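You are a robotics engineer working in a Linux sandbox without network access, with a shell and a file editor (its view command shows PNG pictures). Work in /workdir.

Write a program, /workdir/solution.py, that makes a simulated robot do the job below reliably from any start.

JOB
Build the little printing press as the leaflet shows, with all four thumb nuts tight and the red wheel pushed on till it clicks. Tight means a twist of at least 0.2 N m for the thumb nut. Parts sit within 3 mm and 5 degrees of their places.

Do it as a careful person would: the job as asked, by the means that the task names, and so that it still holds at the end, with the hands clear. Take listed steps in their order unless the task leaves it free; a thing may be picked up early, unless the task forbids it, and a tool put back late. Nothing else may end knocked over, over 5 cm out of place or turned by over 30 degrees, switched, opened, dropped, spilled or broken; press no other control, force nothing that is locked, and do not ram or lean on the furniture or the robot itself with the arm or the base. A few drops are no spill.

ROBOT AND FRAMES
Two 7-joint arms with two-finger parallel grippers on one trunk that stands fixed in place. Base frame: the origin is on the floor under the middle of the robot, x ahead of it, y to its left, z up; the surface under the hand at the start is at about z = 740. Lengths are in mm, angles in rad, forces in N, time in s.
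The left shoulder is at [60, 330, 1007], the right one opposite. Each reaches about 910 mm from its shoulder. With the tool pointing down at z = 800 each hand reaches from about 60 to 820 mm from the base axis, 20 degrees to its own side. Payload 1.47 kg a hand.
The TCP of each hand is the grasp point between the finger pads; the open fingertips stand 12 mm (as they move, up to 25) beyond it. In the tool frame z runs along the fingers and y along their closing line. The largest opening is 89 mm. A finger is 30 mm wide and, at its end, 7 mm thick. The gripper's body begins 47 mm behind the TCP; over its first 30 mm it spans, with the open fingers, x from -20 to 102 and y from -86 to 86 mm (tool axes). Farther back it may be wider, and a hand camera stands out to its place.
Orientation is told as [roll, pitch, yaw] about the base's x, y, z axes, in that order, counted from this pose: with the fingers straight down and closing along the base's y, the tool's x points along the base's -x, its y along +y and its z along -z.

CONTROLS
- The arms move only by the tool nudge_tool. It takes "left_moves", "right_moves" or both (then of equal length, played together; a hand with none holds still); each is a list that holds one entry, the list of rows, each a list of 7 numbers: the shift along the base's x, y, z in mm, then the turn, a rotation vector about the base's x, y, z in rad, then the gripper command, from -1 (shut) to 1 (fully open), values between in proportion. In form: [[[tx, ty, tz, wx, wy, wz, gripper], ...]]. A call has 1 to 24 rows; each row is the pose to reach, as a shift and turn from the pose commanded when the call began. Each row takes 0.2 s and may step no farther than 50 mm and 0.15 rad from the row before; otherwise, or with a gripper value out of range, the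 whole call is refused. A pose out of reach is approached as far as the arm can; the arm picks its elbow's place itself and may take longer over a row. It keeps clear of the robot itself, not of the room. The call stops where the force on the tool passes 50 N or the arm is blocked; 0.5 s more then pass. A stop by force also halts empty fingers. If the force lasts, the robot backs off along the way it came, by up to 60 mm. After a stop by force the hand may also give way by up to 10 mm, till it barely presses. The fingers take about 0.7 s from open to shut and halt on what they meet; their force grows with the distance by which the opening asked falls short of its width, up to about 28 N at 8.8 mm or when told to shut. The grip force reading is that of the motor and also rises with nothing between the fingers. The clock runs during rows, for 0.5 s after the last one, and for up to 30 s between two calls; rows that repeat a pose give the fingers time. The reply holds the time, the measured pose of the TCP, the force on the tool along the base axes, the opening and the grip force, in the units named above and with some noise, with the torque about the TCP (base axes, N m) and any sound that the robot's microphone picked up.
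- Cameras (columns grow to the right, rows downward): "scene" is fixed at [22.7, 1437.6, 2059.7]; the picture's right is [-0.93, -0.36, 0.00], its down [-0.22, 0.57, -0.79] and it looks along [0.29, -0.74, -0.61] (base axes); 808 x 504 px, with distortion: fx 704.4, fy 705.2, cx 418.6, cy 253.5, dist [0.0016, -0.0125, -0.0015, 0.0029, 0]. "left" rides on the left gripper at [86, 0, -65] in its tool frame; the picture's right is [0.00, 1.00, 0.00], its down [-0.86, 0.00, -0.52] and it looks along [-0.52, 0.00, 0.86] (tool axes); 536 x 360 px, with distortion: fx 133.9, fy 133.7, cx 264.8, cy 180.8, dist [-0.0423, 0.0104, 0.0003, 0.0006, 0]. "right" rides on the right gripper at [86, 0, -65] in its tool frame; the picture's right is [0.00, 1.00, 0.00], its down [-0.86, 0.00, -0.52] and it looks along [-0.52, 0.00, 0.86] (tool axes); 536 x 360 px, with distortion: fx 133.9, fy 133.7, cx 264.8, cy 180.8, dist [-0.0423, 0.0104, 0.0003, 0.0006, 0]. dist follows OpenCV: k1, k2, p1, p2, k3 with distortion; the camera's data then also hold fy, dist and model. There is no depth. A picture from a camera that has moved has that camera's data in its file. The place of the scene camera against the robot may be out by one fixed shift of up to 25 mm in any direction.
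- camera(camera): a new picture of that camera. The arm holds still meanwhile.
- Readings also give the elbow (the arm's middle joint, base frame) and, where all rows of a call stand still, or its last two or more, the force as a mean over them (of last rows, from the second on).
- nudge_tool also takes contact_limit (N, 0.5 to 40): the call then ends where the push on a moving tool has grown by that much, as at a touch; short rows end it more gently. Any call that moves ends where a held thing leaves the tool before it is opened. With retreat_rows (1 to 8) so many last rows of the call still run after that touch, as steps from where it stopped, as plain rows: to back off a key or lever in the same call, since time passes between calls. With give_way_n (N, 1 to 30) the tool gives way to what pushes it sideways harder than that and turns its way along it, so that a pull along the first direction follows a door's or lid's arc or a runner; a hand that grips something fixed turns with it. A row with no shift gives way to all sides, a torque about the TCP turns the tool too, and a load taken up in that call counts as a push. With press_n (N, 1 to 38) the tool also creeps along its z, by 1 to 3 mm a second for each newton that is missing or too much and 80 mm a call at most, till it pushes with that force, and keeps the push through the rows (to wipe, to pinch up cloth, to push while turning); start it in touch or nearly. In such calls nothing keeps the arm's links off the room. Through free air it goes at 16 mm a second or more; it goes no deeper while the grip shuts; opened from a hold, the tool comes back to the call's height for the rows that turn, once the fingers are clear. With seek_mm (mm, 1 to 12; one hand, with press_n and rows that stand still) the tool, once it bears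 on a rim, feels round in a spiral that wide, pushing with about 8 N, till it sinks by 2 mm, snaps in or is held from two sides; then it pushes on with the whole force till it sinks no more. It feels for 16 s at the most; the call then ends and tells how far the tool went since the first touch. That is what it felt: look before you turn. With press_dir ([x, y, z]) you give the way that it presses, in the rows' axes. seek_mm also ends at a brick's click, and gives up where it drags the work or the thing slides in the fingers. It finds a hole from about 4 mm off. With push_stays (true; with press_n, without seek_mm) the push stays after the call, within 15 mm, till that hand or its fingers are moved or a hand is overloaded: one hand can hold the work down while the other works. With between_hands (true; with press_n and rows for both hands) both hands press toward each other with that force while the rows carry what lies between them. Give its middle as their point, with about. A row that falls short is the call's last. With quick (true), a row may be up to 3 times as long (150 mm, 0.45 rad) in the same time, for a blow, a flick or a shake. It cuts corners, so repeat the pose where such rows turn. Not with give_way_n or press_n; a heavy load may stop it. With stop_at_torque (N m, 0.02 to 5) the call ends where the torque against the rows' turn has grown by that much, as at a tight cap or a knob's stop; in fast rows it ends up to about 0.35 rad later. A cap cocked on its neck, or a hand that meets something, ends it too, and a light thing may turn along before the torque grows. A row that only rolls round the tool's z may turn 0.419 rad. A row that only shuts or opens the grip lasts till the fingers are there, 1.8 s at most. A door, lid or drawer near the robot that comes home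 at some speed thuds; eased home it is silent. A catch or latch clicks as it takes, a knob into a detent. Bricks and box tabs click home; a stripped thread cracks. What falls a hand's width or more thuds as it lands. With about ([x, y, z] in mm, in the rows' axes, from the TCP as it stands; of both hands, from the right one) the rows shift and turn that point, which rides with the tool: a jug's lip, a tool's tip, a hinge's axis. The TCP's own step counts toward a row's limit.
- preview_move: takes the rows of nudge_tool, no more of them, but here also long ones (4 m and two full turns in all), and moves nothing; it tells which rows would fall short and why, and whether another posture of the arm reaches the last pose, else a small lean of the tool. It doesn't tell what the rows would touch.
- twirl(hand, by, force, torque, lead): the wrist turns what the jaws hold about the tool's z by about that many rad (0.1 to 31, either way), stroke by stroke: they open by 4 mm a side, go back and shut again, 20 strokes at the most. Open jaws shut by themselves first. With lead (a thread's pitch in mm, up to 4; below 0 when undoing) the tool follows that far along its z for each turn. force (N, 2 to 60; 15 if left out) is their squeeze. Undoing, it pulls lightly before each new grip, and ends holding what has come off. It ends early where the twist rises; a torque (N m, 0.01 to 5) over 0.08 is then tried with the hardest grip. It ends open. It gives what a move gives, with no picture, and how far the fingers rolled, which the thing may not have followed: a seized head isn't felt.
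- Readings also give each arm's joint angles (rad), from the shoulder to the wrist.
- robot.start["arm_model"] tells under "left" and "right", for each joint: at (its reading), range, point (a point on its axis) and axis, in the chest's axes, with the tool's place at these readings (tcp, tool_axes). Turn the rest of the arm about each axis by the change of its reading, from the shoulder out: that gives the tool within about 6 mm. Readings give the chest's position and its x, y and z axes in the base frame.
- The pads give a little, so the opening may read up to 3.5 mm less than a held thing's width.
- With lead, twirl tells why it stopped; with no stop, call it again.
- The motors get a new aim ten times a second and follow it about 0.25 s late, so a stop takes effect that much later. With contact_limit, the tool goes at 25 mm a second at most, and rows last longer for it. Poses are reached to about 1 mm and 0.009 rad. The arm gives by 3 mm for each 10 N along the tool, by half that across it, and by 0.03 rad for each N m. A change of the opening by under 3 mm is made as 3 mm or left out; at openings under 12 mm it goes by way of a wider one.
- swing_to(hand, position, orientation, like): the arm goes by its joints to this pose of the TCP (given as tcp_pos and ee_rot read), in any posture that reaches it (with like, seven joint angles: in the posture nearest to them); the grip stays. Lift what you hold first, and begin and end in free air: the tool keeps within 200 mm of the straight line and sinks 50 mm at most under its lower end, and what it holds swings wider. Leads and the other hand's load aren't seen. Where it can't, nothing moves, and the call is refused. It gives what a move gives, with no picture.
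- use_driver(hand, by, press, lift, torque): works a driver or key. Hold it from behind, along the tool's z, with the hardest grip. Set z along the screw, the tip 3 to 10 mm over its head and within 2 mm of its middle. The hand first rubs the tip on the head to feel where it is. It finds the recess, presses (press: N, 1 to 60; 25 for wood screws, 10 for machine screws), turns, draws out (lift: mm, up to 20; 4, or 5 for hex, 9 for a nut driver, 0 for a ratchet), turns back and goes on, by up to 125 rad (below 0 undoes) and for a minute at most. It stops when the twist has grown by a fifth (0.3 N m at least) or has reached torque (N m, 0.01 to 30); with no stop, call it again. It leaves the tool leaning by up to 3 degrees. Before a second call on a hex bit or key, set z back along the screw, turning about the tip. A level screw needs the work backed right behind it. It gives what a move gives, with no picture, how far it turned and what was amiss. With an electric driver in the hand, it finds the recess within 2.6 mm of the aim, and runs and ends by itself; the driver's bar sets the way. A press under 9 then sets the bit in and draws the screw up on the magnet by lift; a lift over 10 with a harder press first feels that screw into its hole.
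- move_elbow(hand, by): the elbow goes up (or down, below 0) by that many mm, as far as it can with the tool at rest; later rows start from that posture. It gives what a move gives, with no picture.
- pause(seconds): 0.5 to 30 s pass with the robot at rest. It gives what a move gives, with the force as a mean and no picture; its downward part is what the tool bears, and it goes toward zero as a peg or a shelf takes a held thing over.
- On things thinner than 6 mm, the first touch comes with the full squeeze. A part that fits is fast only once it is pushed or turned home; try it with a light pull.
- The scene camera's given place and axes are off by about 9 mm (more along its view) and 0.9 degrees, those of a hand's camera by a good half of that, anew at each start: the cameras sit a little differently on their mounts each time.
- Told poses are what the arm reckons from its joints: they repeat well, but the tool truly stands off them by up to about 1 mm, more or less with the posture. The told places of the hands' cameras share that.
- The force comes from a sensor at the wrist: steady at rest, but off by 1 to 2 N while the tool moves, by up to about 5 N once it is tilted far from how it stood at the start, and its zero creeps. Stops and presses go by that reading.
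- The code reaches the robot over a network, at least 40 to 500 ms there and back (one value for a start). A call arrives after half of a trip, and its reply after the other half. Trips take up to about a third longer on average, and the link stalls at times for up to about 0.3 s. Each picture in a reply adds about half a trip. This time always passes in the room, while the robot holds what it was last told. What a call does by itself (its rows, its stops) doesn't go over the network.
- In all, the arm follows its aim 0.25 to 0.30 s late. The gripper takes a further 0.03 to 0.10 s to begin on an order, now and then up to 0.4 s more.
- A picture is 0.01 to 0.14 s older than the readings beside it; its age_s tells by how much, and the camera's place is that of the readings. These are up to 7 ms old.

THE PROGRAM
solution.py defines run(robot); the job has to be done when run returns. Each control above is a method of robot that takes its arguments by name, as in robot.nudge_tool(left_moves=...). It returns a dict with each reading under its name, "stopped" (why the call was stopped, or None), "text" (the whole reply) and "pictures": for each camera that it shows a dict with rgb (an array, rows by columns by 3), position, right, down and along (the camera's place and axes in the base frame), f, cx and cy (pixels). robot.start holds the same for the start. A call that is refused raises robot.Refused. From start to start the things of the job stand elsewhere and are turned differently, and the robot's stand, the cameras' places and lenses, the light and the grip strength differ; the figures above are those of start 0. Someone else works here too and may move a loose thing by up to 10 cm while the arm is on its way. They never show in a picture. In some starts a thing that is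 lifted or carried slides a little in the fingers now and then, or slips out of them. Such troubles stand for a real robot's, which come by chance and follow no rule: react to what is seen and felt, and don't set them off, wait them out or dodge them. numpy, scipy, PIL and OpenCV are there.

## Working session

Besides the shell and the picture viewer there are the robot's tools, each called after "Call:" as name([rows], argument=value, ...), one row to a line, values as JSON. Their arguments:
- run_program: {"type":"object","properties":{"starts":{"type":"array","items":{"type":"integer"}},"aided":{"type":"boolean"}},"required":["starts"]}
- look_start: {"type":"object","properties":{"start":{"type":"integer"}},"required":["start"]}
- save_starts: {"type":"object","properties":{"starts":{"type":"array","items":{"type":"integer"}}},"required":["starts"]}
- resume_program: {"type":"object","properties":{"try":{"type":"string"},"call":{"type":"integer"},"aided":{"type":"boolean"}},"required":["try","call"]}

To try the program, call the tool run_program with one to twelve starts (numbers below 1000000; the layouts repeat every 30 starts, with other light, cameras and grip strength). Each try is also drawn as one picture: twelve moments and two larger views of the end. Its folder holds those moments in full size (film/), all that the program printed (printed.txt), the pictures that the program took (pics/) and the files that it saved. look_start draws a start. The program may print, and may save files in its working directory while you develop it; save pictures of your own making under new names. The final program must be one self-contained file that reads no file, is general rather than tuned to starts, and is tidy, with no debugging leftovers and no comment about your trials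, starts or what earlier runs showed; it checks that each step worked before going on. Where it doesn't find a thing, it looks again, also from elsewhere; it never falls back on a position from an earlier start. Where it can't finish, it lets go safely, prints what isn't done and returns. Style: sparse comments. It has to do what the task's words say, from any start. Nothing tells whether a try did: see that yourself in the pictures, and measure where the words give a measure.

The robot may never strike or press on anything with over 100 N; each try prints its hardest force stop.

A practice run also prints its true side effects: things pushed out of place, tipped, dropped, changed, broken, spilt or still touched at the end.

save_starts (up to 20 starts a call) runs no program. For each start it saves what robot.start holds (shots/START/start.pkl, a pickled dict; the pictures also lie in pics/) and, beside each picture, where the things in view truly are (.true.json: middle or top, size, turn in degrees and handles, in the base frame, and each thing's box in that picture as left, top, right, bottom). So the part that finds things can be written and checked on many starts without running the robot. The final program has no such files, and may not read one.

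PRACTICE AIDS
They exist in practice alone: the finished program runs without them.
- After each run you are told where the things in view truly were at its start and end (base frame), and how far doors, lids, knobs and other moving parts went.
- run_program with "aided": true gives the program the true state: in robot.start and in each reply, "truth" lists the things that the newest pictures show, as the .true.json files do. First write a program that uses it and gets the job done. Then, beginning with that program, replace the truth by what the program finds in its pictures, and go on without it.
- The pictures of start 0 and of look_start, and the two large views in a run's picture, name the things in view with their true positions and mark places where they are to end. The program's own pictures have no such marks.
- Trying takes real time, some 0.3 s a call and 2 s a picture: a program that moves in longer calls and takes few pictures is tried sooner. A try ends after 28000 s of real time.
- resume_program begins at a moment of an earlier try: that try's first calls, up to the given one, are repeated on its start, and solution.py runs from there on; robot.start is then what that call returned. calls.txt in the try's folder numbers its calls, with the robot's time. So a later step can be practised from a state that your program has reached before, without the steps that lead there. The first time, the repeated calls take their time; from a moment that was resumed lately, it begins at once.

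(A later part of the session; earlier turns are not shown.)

```bash
cd /workdir/dev; sed -n 1,340p src/i_job.py
```

```text
# ---------------------------------------------------------------- handling parts

class Builder(Rig):
    def __init__(self, robot):
        super().__init__(robot)
        self.open, self.dead_ends = [(kind, seat) for kind in KINDS for seat in range(len(kind.seats))], []

    def seat_pose(self, kind, seat, F=None):
        return (self.F if F is None else F) @ flat(*kind.seats[seat])

    def sources(self, things):
        return [Stop(arm, t, t.T, self.obstacles(t)) for t in things for arm in self.arms]

    def plan_mount(self, sources, seat):
        kind = sources[0].kind
        goal = shifted(self.seat_pose(kind, seat), kind.way * kind.short)
        obstacles = self.obstacles(*self.loose(kind))
        targets = {arm: Stop(arm, sources[0].thing, goal, obstacles, kind.rise, kind.way, kind.drop, False) for arm in self.arms}
        return best_plan([(source, targets[source.arm]) for source in sources]), targets

    def free_spots(self, thing, near):
        """Level places on the table with room all round for this part and the fingers, the nearest first."""
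        x, y = self.F[:2, 3]
        grid = table_grid(30.0, TABLE + 6, (310, x), (y - 480, y + 480)).reshape(-1, 3)
        room = np.min([S.distances(apply(inv(T), grid)) for S, T in self.obstacles(thing)], 0)
        room = np.minimum(room, grid[:, 0] - 270) - thing.solid.radius
        cost = np.linalg.norm(grid[:, :2] - near, axis=1) + 6 * np.maximum(70 - room, 0)
        return [grid[k] * (1, 1, 0) for k in np.argsort(cost) if room[k] > 15]

    def stands(self, thing, lies):
        """Free places for a part to lie in one of these ways."""
        kind = thing.kind
        for lie, spot in itertools.product(lies, self.free_spots(thing, vec(430, 0))[:12:6]):
            for quarter in range(4 if lie[2, 2] < 0.9 or kind.rest else 1 + kind.flips):
                yield flat(*spot, quarter * np.pi / 2) @ kind.lying(lie)

    def plan_shift(self, sources, targets):
        """A plan to lay a part down for a better grasp: upright, else nearer to it, else handier, else toppling."""
        thing, kind = sources[0].thing, sources[0].kind
        obstacles, R = self.obstacles(thing), kind.toppled(thing.T)[:3, :3]
        tipped = R[2, 2] < 0.9

        def move(stops, poses, test=lambda T: True):
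            for T in poses:
                plan = best_plan([(s, Stop(s.arm, thing, T, obstacles, 24, drop=10 * tipped)) for s in stops], 150)
                if plan and test(T):
                    return plan

        def at(T):
            return [Stop(arm, thing, T, obstacles) for arm in self.arms]

        def mountable(T):
            return not targets or best_plan([(s, targets[s.arm]) for s in at(T)])

        def untried(T):
            return all(np.any(np.greater(apart(kind.like(T, end), end), (12, 0.3))) for end in self.dead_ends)

        slots = [T for owner, T in self.slots
                 if owner is kind and kind.rest is RACK and clearance([(kind.solid, T)], self.solids(), 4) > 3]
        plan = move(sources, filter(untried, (*slots, *self.stands(thing, kind.lies[:1]))), mountable)
        if plan or not tipped:
            return plan
        better = sorted((lie for lie in kind.lies if lie[2, 2] > R[2, 2] + 0.5), key=lambda lie: -lie[2, 2])
        tilts = [R @ rot(axis * 0.8) for axis in (EY, -EY, EX, -EX)]
        return move(sources, self.stands(thing, better[1:])) \
            or move(sources, self.stands(thing, [R]), lambda T: mountable(T) or move(at(T), self.stands(thing, better))) \
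            or move(sources, self.stands(thing, [lie for lie in tilts if lie[2, 2] > R[2, 2] + 0.15]))

    def sight_loose(self, thing, view, reach, turn):
        """Finds a loose part anew, near where it should lie."""
        kind, S, others = thing.kind, thing.solid, self.solids(thing)
        rough = locate(S, turned(S, thing.T, np.radians(range(-turn, turn + 1, 12))), [view], [view.uncovered(others)], reach)
        guesses = [thing.T, rough]
        if apart(kind.toppled(rough), rough)[1] > 0.06:
            guesses.append(shifted(kind.lying(kind.toppled(rough)[:3, :3]), apply(rough, S.middle) * (1, 1, 0)))
        find = max((Find(kind, T, [view], others, 0.3) for T in guesses), key=lambda find: find.score)
        if find.pixels < 60:
            return
        if find.score < 0.5 or find.support < 0.12:
            self.forget(thing, True)
            raise Trouble(f"the {kind.name} is not where it was")
        unmoved, support, _ = settle(S, thing.T, [view], [0.6, 0.6, 0.5, 0.003, 0.003, 0.02], (3, 2, 1.5, 1.5), others)
        thing.T = unmoved if support > 0.88 * find.support else kind.like(find.T, thing.T)

    def take(self, plan, lift=28):
        """Looks at the part from close by, pinches it and lifts it."""
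        arm, thing = plan.arm, plan.thing
        kind, grasp = thing.kind, plan.turn @ plan.hold
        if thing.seat is None:
            planned = thing.T @ grasp
            self.sight_loose(thing, self.view_of(thing, arm, over(kind, planned, HOVER), plan.gap), 16, 24)
            shift, turn = apart(thing.T @ grasp, planned)
            if shift > 5 or turn > 0.12:
                raise Trouble(f"the {kind.name} lies otherwise")
        tool = thing.T @ grasp
        if self.busy is not arm or abs(arm.asked - plan.gap) > 2 or apart(arm.T, over(kind, tool, HOVER))[0] > 7:
            self.travel(arm, over(kind, tool, HOVER), plan.gap)
        if arm.creep(over(kind, tool, 30), tool, limit=6) < 3:
            arm.jaws(0)
        if arm.asked or abs(arm.gap - plan.width) > 2:
            arm.jaws(plan.gap)
            arm.line(over(kind, tool, HOVER))
            arm.shunned.append(tool)
            if thing.seat is None:
                self.forget(thing, True)
            raise Trouble(f"the {kind.name} was missed")
        thing.hold = shifted(inv(plan.hold), (inv(arm.T) @ tool)[:3, 3] * (1, 0, 1))
        arm.load, thing.width, thing.origin = thing, arm.gap, thing.T @ plan.turn
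        self.clicked &= kind is not WHEEL
        if lift and not arm.line(shifted(arm.T, lift * EZ), pace=0.1, hold=0, contact_limit=17):
            arm.line(tool, pace=0.1)
            self.let_go(arm)
            raise Trouble(f"the {kind.name} is caught")

    def sight_load(self, arm, view):
        """Finds how the part sits between the fingers, where it may have sagged or swung."""
        thing, camera = arm.load, inv(view.T) @ arm.T
        S, others, droop = thing.solid, self.solids(thing), 0.04 if thing.kind is BED else 0.004
        pivot = vec(0, 0, fingertip(thing.width) - 5)

        def fit(sag, sigma, reaches):
            def hold(x):
                sunk = shifted(thing.hold, -(sag + x[6]) * arm.T[2, :3])
                return nudged(sunk, x[:6], apply(inv(sunk), pivot))

            x, support, _ = align(S, [view], lambda x, k: camera @ hold(x), sigma, reaches, others)
            return support, hold(x)

        support, hold = fit(0, [1.2, 0.5, 0.5, droop, 0.012, 0.004, 0.4], (3, 2, 1.5, 1.5))
        for slack, swing, gain in ((1, 0.015, 0.07), (5, 0.15, 0.15)):
            if slack == 1 or support < 0.35:
                sigma = [slack, 0.5, 0.5 * slack, 3 * droop, swing, 0.01, 3]
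                other = max((fit(sag, sigma, (9, 6, 4, 3, 2, 1.5)[2 * (slack == 1):]) for sag in (2, 7)), key=lambda f: f[0])
                moved = np.linalg.norm(apply(other[1], S.corners) - apply(hold, S.corners), axis=1).max()
                if moved < 0.6 * S.radius and other[0] > support + (gain if moved > 2 else 0.3):
                    support, hold = other
        thing.hold, thing.T = hold, arm.T @ hold
        return support

    def sight_frame(self, view):
        """The frame as this picture shows it, which shares the picture's errors with the parts in it."""
        return settle(FRAME, self.F, [view], [1, 1, 0.7, 0.002, 0.002, 0.004], (3, 2, 1.5, 1.5), self.solids()[3:])[0]

    def feel_in(self, arm, tool, start, end):
        """Slides the load from `start` to `end` along its way; where it is held up, it is rubbed about till it drops in."""
        kind, way = arm.load.kind, arm.load.kind.way
        arm.send([shifted(tool, way * start)] * 3)
        idle, side, deepest = arm.force, np.zeros(3), np.inf

        def bearing():
            """The height, the place to the side at which the load would be free, and the push from the side."""
            offset, push = (arm.T - tool)[:3, 3], arm.force - idle
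            push -= way * (push @ way)
            return offset @ way, offset - way * (offset @ way) + 0.15 * push, np.linalg.norm(push)

        for attempt in range(10):
            arm.creep(shifted(tool, side + way * end), limit=8 if deepest < kind.drop else 4, sprung=attempt > 0)
            height, free, push = bearing()
            if kind is NUT and height < -0.8 and arm.creep(shifted(tool, side - 4 * way), limit=2) < 1:
                break
            if height < end + (3.2 if end < 0 else 1) or attempt > 3 and height < kind.drop - 8:
                return shifted(tool, side)
            if height < deepest - 2.5:
                base, deepest, widths = free, height, [2, 3, 2.5, 4]
            if push > 2.5 and np.linalg.norm(free - side) > 0.3:
                arm.send([shifted(tool, free + way * (height + 2))] * 2, sprung=True)
                side = free
            elif widths:
                rub = [shifted(tool, base + d + way * (height - 1.5)) for d in widths.pop(0) * kind.rub]
                arm.send(rub, sprung=True, contact_limit=9)
                side = bearing()[1]
            else:
                break
        arm.line(shifted(tool, side + way * start), pace=0.25)
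        raise Trouble(f"the {kind.name} does not go in")

    def set_in(self, plan, seat):
        """Brings the held part to its seat, slides it in and lets go."""
        arm, thing, kind, way = plan.arm, plan.thing, plan.thing.kind, plan.way
        for attempt in range(3):
            self.travel(arm, shifted(plan.goal, way * plan.rise) @ inv(thing.hold))
            view = self.look(arm)
            self.sight_load(arm, view)
            goal = self.sight_frame(view) @ inv(self.F) @ plan.goal
            tool = goal @ inv(thing.hold)
            if apart(tool, plan.goal @ plan.hold)[0] > 12 or arm.follow(arm.q, [shifted(tool, way * plan.rise)]) is None \
                    or clearance([(gripper(round(thing.width + 7))[0], shifted(tool, way * plan.drop))], self.obstacles(thing), 1) < 0:
                raise Trouble(f"the {kind.name} has slid in the fingers")
            arm.line(shifted(tool, way * plan.rise))
            try:
                if kind is BED:
                    tilted = nudged(tool, np.r_[0, 0, 0, 0.04 * goal[:3, 0] * -1], thing.hold[:3, 3])
                    arm.line(shifted(tilted, way * plan.rise))
                    tool = shifted(tool, (self.feel_in(arm, tilted, plan.rise, 5) - tilted)[:3, 3])
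                    if arm.creep(shifted(tool, -1.5 * way), limit=6) > 3:
                        arm.line(shifted(tilted, way * 5), shifted(tilted, way * plan.rise), pace=0.25)
                        raise Trouble("the bed does not go down")
                    # A slight wag lets the far end drop between the walls.
                    arm.send([nudged(arm.T, np.r_[0, 0, 0, a * EZ], np.zeros(3)) for a in np.repeat([0.013, -0.013, 0], 3)])
                else:
                    tool = self.feel_in(arm, tool, plan.rise, plan.drop or -1.5)
                break
            except Trouble:
                arm.check_load()
                if attempt == 2:
                    arm.shunned.append(tool)
                    raise
        self.let_go(arm, way)
        thing.T, thing.seat = goal if kind is NUT else plan.goal, seat

    def let_go(self, arm, way=EZ):
        width = arm.load.width
        arm.jaws(width + 9)
        clear = arm.T @ flat(0, 0, -18)
        arm.line(clear, tool_pose(arm.raised(stance(shifted(clear, 25 * way)), 0)), pace=0.2, hold=2, contact_limit=15)

    def set_down(self, arm, T, drop=0):
        """Lays the held part down, or lets it go just above the table; unless it stands firmly, it has to be found anew."""
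        thing = arm.load
        self.travel(arm, shifted(T, 24 * EZ) @ inv(thing.hold))
        self.sight_load(arm, self.look(arm))
        tool = T @ inv(thing.hold)
        if apart(tool, arm.T)[1] > 0.25:
            tool = shifted(arm.T, -24 * EZ)
        arm.line(shifted(tool, 20 * EZ))
        arm.creep(shifted(tool, (drop or -4) * EZ))
        T = arm.T @ thing.hold
        thing.T, thing.seat = rested(thing.kind, thing.kind.toppled(T)), None
        self.let_go(arm)
        if drop or T[2, 2] < 0.97:
            self.forget(thing)

    def put_back(self, arm):
        """Lays the held part where it was taken from, else on a free spot, else on whatever is under it."""
        thing = arm.load
        hand, obstacles = gripper(round(thing.width + 8))[0], self.obstacles(thing)
        lying = thing.kind.lying(thing.kind.toppled(arm.T @ thing.hold)[:3, :3])
        spots = self.free_spots(thing, arm.T[:2, 3])[:24:6]
        for T in [thing.origin] + [shifted(lying, spot + h * EZ) for h in (0, 8, 16) for spot in spots]:
            tool = T @ inv(thing.hold)
            above = shifted(tool, 24 * EZ)
            if clearance([(hand, tool)], obstacles, 1) > 0 and (T is thing.origin or arm.reaches([above, tool], obstacles)) \
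                    and all(apart(above, failed)[0] > 5 for failed in arm.shunned):
                return self.set_down(arm, T)
        arm.creep(shifted(arm.T, (TABLE - arm.T[2, 3]) * EZ))
        thing.T = arm.T @ thing.hold
        self.forget(thing)
        self.let_go(arm)

    def plan_push(self, thing, point, gap):
        """An arm and a tool pose with the fingertips' foremost edge at this point of a seated part."""
        way, hand, options = thing.kind.way, gripper(round(gap))[0], []
        swings = (0,) if gap else (0, 0.35, -0.35)
        for arm, lean, swing, sign in itertools.product(self.arms, np.radians(range(-65, 66, 5)), swings, (0, np.pi)):
            R = rot(EZ * swing) @ rot(EY * lean) @ DOWN @ rot(EZ * sign)
            tool = pose(point - R @ vec(-15 * np.sign(way @ R[:, 0]), 0, fingertip(gap)), R)
            if lean and R[:, 2] @ way < -0.7 and arm.stretch(tool) < REACH - 4:
                inward = R[:2, 0] @ unit(arm.shoulder[:2] - point[:2])
                cost = abs(lean) + abs(swing) + 0.3 * (arm is not self.busy) + 3 * max(inward - 0.7, 0)
                options.append((cost + arm.aversion(tool[None])[0], arm, tool))
        for _, arm, tool in sorted(options, key=lambda option: option[0]):
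            if clearance([(hand, tool)], self.obstacles(thing), 3) > 1 \
                    and clearance([(hand, shifted(tool, (4 + thing.kind.short) * way))], self.obstacles(), 3) > 1.5 \
                    and arm.reaches([shifted(tool, 25 * way), shifted(tool, -5 * way)], self.obstacles()):
                return arm, tool
        raise Stuck(f"the {thing.kind.name} can't be pushed home")

    def push_home(self, thing):
        """Pushes a white bearing down with the shut fingers, or the wheel's rim with the open ones till it clicks."""
        kind, way = thing.kind, thing.kind.way
        home, gap = self.seat_pose(kind, thing.seat), OPEN if kind is WHEEL else 0
        arm, tool = self.plan_push(thing, apply(home, kind.knob), gap)
        self.travel(arm, shifted(tool, 25 * way), gap)
        idle = arm.force
        arm.creep(shifted(tool, -2 * way), limit=5)
        for _ in range(32):
            left, push = (arm.T - tool)[:3, 3] @ way, (arm.force - idle) @ way
            firm = push > 44 or self.clicked if kind is WHEEL else push > (8 if left < 1.5 else 20)
            if firm or left < -7 or not arm.send([shifted(arm.aim, -way)] * 3, sprung=True):
                break
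        arm.line(shifted(tool, 3 * way), pace=0.02, hold=0, sprung=True)
        arm.line(shifted(tool, 25 * way), pace=0.3)
        if not (self.clicked if kind is WHEEL else abs(left) < 2.5):
            arm.shunned.append(tool)
            raise Trouble(f"the {kind.name} does not go home")
        thing.T = home

    def recover(self):
        """Frees the hands after a step has gone wrong, and looks for what was lost."""
        for arm in self.arms:
            thing = arm.load
            if thing and arm.gap < 4:
                thing.T, arm.load = arm.T @ thing.hold, None
                self.forget(thing)
            elif thing:
                thing.width = arm.gap
                self.put_back(arm)
            elif arm.asked == 0 and arm.gap > 4:
                arm.jaws(arm.gap + 8)
        self.follow_up()

    def shift(self, things, targets=None):
        """Moves one of these parts to a better place; False if none can be taken."""
        for thing in things:
            sources = [s for s in self.sources([thing]) if best_plan([(s, s)])]
            plan = sources and self.plan_shift(sources, targets)
            if plan:
                self.take(plan)
                self.set_down(plan.arm, plan.goal, plan.drop)
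                self.follow_up()
                return True
        return False

    def ways_out(self, thing):
        """Straight ways along which a part can slide to where it can be gripped, the shortest first."""
        obstacles, ways = self.obstacles(thing), range(0, 360, 15)
        for length in range(20, 260, 20):
            ends = {a: shifted(thing.T, length * level(a)) for a in ways}
            ways = [a for a in ways if clearance([(thing.solid, shifted(ends[a], 3 * EZ))], obstacles, 2) > 1]
            for a in list(ways):
                if all(graspable(self.arms, Thing(thing.kind, shifted(ends[a], x * EX)), obstacles) for x in (0, 7, -7)):
                    ways.remove(a)
                    yield length * level(a)

    def rake_poses(self, thing, stroke):
        """Poses of a roller that stands on end behind this part, ready to push it along."""
        S, spot, way = GUIDE.solid, thing.middle * (1, 1, 0), unit(stroke)
        obstacles = self.obstacles(thing, *self.loose(GUIDE))
        tip = spot - way * (((spot - apply(thing.T, thing.solid.corners)) @ way).max() + 12) + EZ * (TABLE + 6)
        for trail, aside in itertools.product((0.3, 0.6, -0.15), (0, 0.2, -0.2)):
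            up = unit(EZ - trail * way + aside * EX)
            T = pose(tip + 70.5 * up, rot(unit(np.cross(EX, up)) * np.arccos(up[0])))
            if clearance([(S, T), (S, shifted(T, stroke)), (S, shifted(T, 30 * EZ))], obstacles, 3) > 2.5:
                yield T

    def plan_rake(self, thing, sources):
        obstacles, sources = self.obstacles(*self.loose(GUIDE)), [source for source in sources if best_plan([(source, source)])]
        ways = self.ways_out(thing) if sources else ()
```

```bash
cd /workdir/dev; sed -n 341,670p src/i_job.py
```

```text
        for stroke in (length * unit(way) for way in ways for length in (40, 28) if length <= np.linalg.norm(way) + 9):
            swept = [(S, shifted(M, -share * stroke)) for S, M in obstacles for share in (0, 0.35, 0.7, 1)]
            for T in self.rake_poses(thing, stroke):
                targets = {arm: Stop(arm, sources[0].thing, T, swept, 40) for arm in {source.arm for source in sources}}
                for arm, target in targets.items():
                    target.cost[arm.stretch(shifted(target.tools, stroke)) > REACH] = np.inf
                plan = best_plan([(source, targets[source.arm]) for source in sources], 60)
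                if plan:
                    return plan, stroke
        return None, None

    def rake(self, thing):
        """Pushes a part along, with a guide roller for a stick, till the fingers can get at it."""
        sources = self.sources([t for t in self.loose(GUIDE) if t is not thing])
        for source in sources:
            source.cost[GUIDE.penalties[source.grasps] < ROUGH] = np.inf
        plan, stroke = self.plan_rake(thing, sources)
        if plan is None:
            return False
        arm, stick, source = plan.arm, plan.thing, plan.source
        source.cost[source.grasps != plan.grasp] = np.inf
        self.take(plan)
        for _ in range(10):
            self.travel(arm, shifted(plan.goal, 40 * EZ) @ inv(stick.hold))
            self.sight_load(arm, self.look(arm))
            tool = plan.goal @ inv(stick.hold)
            if apart(tool, plan.goal @ plan.hold)[1] > 0.15:
                raise Trouble("the roller has swung in the fingers")
            arm.line(shifted(tool, 38 * EZ))
            if arm.creep(tool) < 3:
                arm.creep(shifted(tool, stroke), limit=6)
                thing.T = shifted(thing.T, 0.6 * (arm.T - tool)[:3, 3] * (1, 1, 0))
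            clear = shifted(arm.T, -0.3 * (arm.T - tool)[:3, 3] * (1, 1, 0))
            arm.line(clear, shifted(clear, 40 * EZ), pace=0.3, hold=2)
            view = self.view_of(thing, arm, arm.T)
            stick.T = arm.T @ stick.hold
            self.sight_loose(thing, view, 30, 84)
            stick.T = stick.origin
            if graspable(self.arms, thing, self.obstacles(thing)):
                break
            plan, stroke = self.plan_rake(thing, [source])
            if plan is None:
                break
        self.put_back(arm)
        return True

    def plan_drag(self, thing):
        """A plan to slide a part along the table, and its stroke: the one that ends in the most room, if the hand can."""
        obstacles, options = self.obstacles(thing), []
        outward = unit((thing.middle - self.F[:3, 3]) * (1, 1, 0))

        def room(stroke):
            return clearance([(thing.solid, shifted(thing.T, stroke))], obstacles, 60, 0)

        def remote(stroke):
            return max(720, min(np.linalg.norm((thing.middle + stroke - arm.shoulder)[:2]) for arm in self.arms))

        here = room(0 * EX) if apply(thing.T, thing.solid.corners)[:, 2].min() < TABLE + 30 else np.inf
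        for way, length in itertools.product(map(level, range(0, 360, 15)), (40, 80)):
            rooms = [room(way * d) for d in range(20, length + 1, 20)]
            gain = rooms[-1] - here + length * (0.2 * way @ outward - 0.1 * way[0] - 0.03)
            if here < 45 and min(rooms) > min(here, 2) - 1 and gain > 1 and thing.middle[0] + length * way[0] > 310 \
                    and remote(way * length) < remote(0 * EX) + 5:
                options.append((gain, way * length))
        roomy = [stroke for _, stroke in sorted(options, key=lambda option: -option[0])]
        for stroke in itertools.chain(roomy, itertools.islice(self.ways_out(thing), 8)):
            part, goal = lump(thing, unit(stroke)), shifted(thing.T, stroke)
            plan = best_plan([(Stop(arm, part, part.T, obstacles), Stop(arm, part, goal, obstacles, 20)) for arm in self.arms], 60)
            if plan:
                return plan, stroke
        return None, None

    def drag(self, thing):
        """Slides a part that can't be gripped properly into the open."""
        plan, stroke = self.plan_drag(thing)
        if plan is None:
            return False
        arm, kind, tool, gap = plan.arm, plan.thing.kind, thing.T @ plan.hold, plan.gap * (plan.width > 0)
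        self.travel(arm, over(kind, tool, HOVER), gap)
        if arm.creep(over(kind, tool, 30), tool, limit=6) < 4:
            arm.jaws(0)
            arm.creep(shifted(tool, stroke + EZ), limit=10)
            thing.T = shifted(thing.T, (arm.T - tool)[:3, 3] * (1, 1, 0))
            arm.jaws(gap)
        arm.shunned.append(tool)
        arm.line(tool_pose(arm.raised(stance(over(kind, arm.T, 30)), 0)), pace=0.2, contact_limit=15)
        self.forget(thing)
        self.follow_up()
        return True

    def make_room(self, thing):
        """Moves a loose part away that keeps the fingers from this one."""
        gaps = {t: t.solid.distances(apply(inv(t.T), thing.middle[None]))[0] for t in self.things if t.seat is None}
        near = [t for t in sorted(gaps, key=gaps.get) if t is not thing and gaps[t] < 80 + thing.solid.radius]
        for k, other in enumerate(near):
            if graspable(self.arms, thing, self.obstacles(thing, *near[:k + 1])) and self.shift([other]):
                return True
        return False

    def behind(self, thing):
        x, y, _ = apply(inv(self.F), thing.middle)
        return 72 < x < 200 and abs(y) < 125

    def free(self, parts):
        """Does something to get one of these parts within reach; False if nothing can be done."""
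        return any(map(self.make_room, parts)) or any(map(self.rake, filter(self.behind, parts))) \
            or any(map(self.drag, parts)) or any(map(self.rake, itertools.filterfalse(self.behind, parts)))

    def shut_in(self, thing):
        """Whether the press, as it grows, will keep the hand from a small part."""
        built = [(kind.solid, self.seat_pose(kind, seat)) for kind, seat in self.open if KINDS.index(kind) <= KINDS.index(thing.kind)]
        return self.behind(thing) or not graspable(self.arms, thing, self.obstacles(*self.things) + built)

    def clear_site(self):
        """Fetches small parts from behind and beside the frame, while there is still room for the hand."""
        for _ in range(14):
            parts = [t for t in self.things if not t.kind.rest and self.shut_in(t)]
            parts.sort(key=lambda t: -abs(t.middle[1] - self.F[1, 3]))
            if not (self.shift(parts) or self.free(parts)):
                return

    def mount(self, kind, seat):
        """Brings a part of this kind to this seat."""
        for _ in range(5):
            if not self.loose(kind):
                self.search([kind])
            parts = self.loose(kind)
            if not parts:
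                raise Stuck(f"no {kind.name} was found")
            upright = [t for t in parts if kind is not NUT or t.T[2, 2] > 0.9]
            plan, targets = self.plan_mount(self.sources(upright or parts), seat)
            if plan and (upright or not self.shift(parts, targets)):
                self.take(plan)
                self.set_in(plan, seat)
                self.dead_ends.clear()
                return plan.thing
            if not plan:
                self.dead_ends += [t.T for t in parts]
                if not (self.shift(parts, targets) or self.free(parts)):
                    break
        for thing in self.loose(kind):
            self.forget(thing, True)
        raise Trouble(f"no {kind.name} can be taken")

    def overlook(self, point):
        """A picture of a point of the press from above."""
        x, y, _ = point
        for arm in sorted(self.arms, key=lambda a: abs(y - a.shoulder[1]) - 200 * (a is self.busy)):
            for view in self.tour(arm, [(x - 50, y, 935, 0, 0, 0.6 * arm.side), (x, y, 935, 0, -0.2, 1.57 * arm.side)]):
                return view
        raise Trouble("the press can't be looked at")

    def gauge(self, thing, view, shifts, sigma):
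        """How far a part is off its seat, how well its outline is met there, and how well its colour."""
        seen = self.sight_frame(view) @ inv(self.F)
        others = [(S, seen @ T) for S, T in self.solids(thing)]
        fits = [settle(thing.solid, shifted(seen @ thing.T, d), [view], sigma, (4, 3, 2, 1.5), others) for d in shifts]
        T, support, _ = max(fits, key=lambda fit: fit[1] + 0.08 * (fit is fits[0]))
        return (T - seen @ thing.T)[:3, 3], support, likeness(thing.solid, T, [view], others)[0]

    def confirm(self, thing):
        """Checks that a part is in its seat, or on the way in if it still has to be pushed."""
        kind, view = thing.kind, self.look(self.busy)
        slack = 0 if kind.knob is None else kind.drop
        for last in (False, True):
            if last or likeness(thing.solid, thing.T, [view], self.solids(thing))[1] > 150:
                shifts = [kind.way * h for h in range(0, slack + 13, 6)]
                off, support, colour = self.gauge(thing, view, shifts, [1, 1, 1, 0.02, 0.02, 0.02] + 2 * np.r_[abs(kind.way), 0, 0, 0])
                present = support + 0.1 * colour > 0.2
                if present and off @ kind.way < slack + 5:
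                    return
            view = None if last else self.overlook(thing.middle)
        thing.T, thing.seat = shifted(thing.T, off), None
        if not present:
            self.forget(thing)
        raise Trouble(f"the {kind.name} is not in its seat")

    # ------------------------------------------------------------ nuts and bed

    def plan_stroke(self, nut):
        """The arm and the tool poses for the longest turn of this nut, as upright as may be."""
        obstacles, options = self.obstacles(nut), []
        home = self.seat_pose(NUT, nut.seat)[:3, 3]
        for lean in (0, 0.14, -0.14, 0.28, -0.28, 0.42, -0.42):
            R = rot(EY * lean) @ DOWN
            hold = pose(EZ * (3.5 + 12 * abs(lean)) - R[:, 2] * fingertip(24.8), R)
            tools = np.array([flat(*home, -a) @ hold for a in np.arange(45) * STEP])
            free = np.array([clearance([(gripper(32)[0], T)], obstacles, 3) > 1 for T in tools])
            for arm in self.arms:
                inward = np.sum(tools[:, :2, 0] * unit(arm.shoulder[:2] - tools[:, :2, 3]), 1)
                good = np.tile(free & (arm.stretch(tools) < REACH - 4) & (inward < 0.8), 2)
                for k in np.nonzero(good[:45])[0]:
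                    run = np.arange(k, k + np.argmin(np.r_[good[k:k + 19], False])) % 45
                    cost = 8 * abs(lean) - len(run) + inward[run].max() + 2 * (arm is not self.busy) + 8 * arm.aversion(tools[k:k + 1])[0]
                    options.append((cost, arm, tools[run]))
            if lean <= 0 and options and min(option[0] for option in options) < 8 * abs(lean) - 17.5:
                break
        for _, arm, tools in sorted(options, key=lambda option: option[0])[:30]:
            if len(tools) > 5 and arm.reaches([shifted(tools[0], 28 * EZ), *tools], obstacles):
                heights = np.arange(len(tools))[::-1] * PITCH / 45
                return arm, [shifted(T, (nut.T[:3, 3] - home) * (1, 1, 0) + h * EZ) for T, h in zip(tools, heights)]
        raise Stuck("a thumb nut is out of reach")

    def tighten(self, nut):
        """Runs the nut down its stud, stroke by stroke, and on till it takes a firm twist."""
        arm, stroke = self.plan_stroke(nut)
        axis, turned_by = nut.T[:3, 3], 0.0

        def twisted():
            return arm.get("ft_torque")[2] + np.cross(arm.T[:3, 3] - axis, arm.force)[2] / 1000

        def leave():
            arm.jaws(33)
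            arm.line(shifted(arm.T, 30 * EZ), hold=2)

        self.travel(arm, shifted(stroke[0], 28 * EZ), 33)
        if arm.creep(stroke[0], limit=6) > 2.5:
            arm.shunned.append(stroke[0])
            leave()
            raise Trouble("the fingers don't get down to the thumb nut")
        idle = twisted()
        arm.jaws(0)
        while turned_by < 11 * 2 * np.pi and abs(arm.gap - 24.3) < 2.5:
            if not arm.send(stroke[1:], sprung=True, stop_at_torque=0.12):
                twists = []
                while len(twists) < 12 and apart(arm.aim, stroke[-1])[1] > 0.05:
                    arm.send([nudged(arm.aim, vec(0, 0, 0, 0, 0, -0.05), apply(inv(arm.aim), axis))] * 3, sprung=True)
                    twists.append(twisted() - idle)
                    if twists[-1] > 0.3 or len(twists) == 12 and np.median(twists[-5:]) > 0.22:
                        leave()
                        nut.T = shifted(nut.T, -EZ * NUT.short)
                        return
            angle = apart(arm.aim, stroke[0])[1]
            back = stroke[min(int(angle / STEP), len(stroke) - 1)::-1] + stroke[:1] * 2
            arm.send([arm.aim] + back, [33] * len(back) + [0], sprung=True)
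            turned_by += angle
        # A nut that has not taken the thread comes off with a light pull.
        if arm.gap > 20 and arm.creep(shifted(arm.T, 22 * EZ), limit=6) < 4:
            nut.hold, nut.width, nut.seat, arm.load = inv(stroke[0]) @ nut.T, arm.gap, None, nut
        else:
            leave()
        raise Trouble("the thumb nut does not get tight")

    def slide(self, thing, by, limit):
        """Pinches a seated part and slides it along, at most till it bears on something."""
        plan = best_plan([(source, source) for source in self.sources([thing])])
        if plan is None:
            raise Trouble(f"the {thing.kind.name} can't be got at")
        arm = plan.arm
        self.take(plan, 0)
        start = arm.T
        for _ in range(4):
            left = by + 0.3 * EZ - (arm.T - start)[:3, 3]
            if left @ unit(by) < 0.4:
                break
            if not arm.line(shifted(arm.T, left), pace=0.025, hold=2, contact_limit=limit):
                arm.send([shifted(arm.T, -0.5 * unit(by))] * 3)
                break
        thing.T = shifted(thing.T, (arm.T - start)[:3, 3] * (1, 1, 0))
        self.let_go(arm)

    def centre_bed(self):
        """Rolls the bed to the middle of the press, if it has run off."""
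        bed = self.seated(BED, 0)
        for _ in range(4):
            shifts = [EY * d for d in (0, 7, -7, 14, -14, 21, -21, 28, -28)]
            off, _, _ = self.gauge(bed, self.overlook(bed.middle + 30 * EX), shifts, [0.5, 6, 0.5, 0.003, 0.003, 0.003])
            bed.T = shifted(bed.T, EY * off[1])
            back = EY * (self.F - bed.T)[1, 3]
            if abs(back[1]) < 1.5:
                return
            self.slide(bed, back, 20)
        raise Trouble("the bed does not stay in the middle")

    # ------------------------------------------------------------ the whole job

    def persist(self, step, *arguments):
        """Tries a step till it works."""
        for _ in range(20):
            try:
                self.recover()
                return step(*arguments)
            except Trouble as trouble:
                reason = str(trouble)
        raise Stuck(reason)

    def seated(self, kind, seat):
        return next((t for t in self.things if t.kind is kind and t.seat == seat), None)

    def fit(self, kind, seat):
        if kind is WHITE and not self.seated(kind, seat):
            # The top roller has to stand aside for the bearing to pass.
            self.slide(self.seated(TOP, 0), -7 * np.sign(kind.seats[seat][0]) * self.F[:3, 0], 10)
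        thing = self.seated(kind, seat) or self.mount(kind, seat)
        self.confirm(thing)
        if kind is BED:
            self.centre_bed()
        elif kind is NUT:
            self.tighten(thing)
        elif kind.knob is not None:
            self.push_home(thing)

    def finish(self):
        """Centres the bed, which the wheel may have moved, and makes sure that the wheel has stayed on."""
        self.centre_bed()
        if not self.clicked:
            self.fit(WHEEL, 0)
            self.centre_bed()

    def build(self):
        self.persist(self.survey)
        self.persist(self.search, KINDS)
        self.persist(self.clear_site)
        while self.open:
            self.persist(self.fit, *self.open[0])
            self.open.pop(0)
        self.persist(self.finish)


def run(robot):
    builder = Builder(robot)
    try:
        builder.build()
    except Stuck as reason:
        print(f"Not finished: {reason}.")
        print("Not done:", ", ".join(f"{kind.name} {seat + 1}" for kind, seat in builder.open) or "the last check of bed and wheel")
    try:
        builder.persist(builder.park)
    except Stuck:
        print("The hands could not be cleared away.")
```

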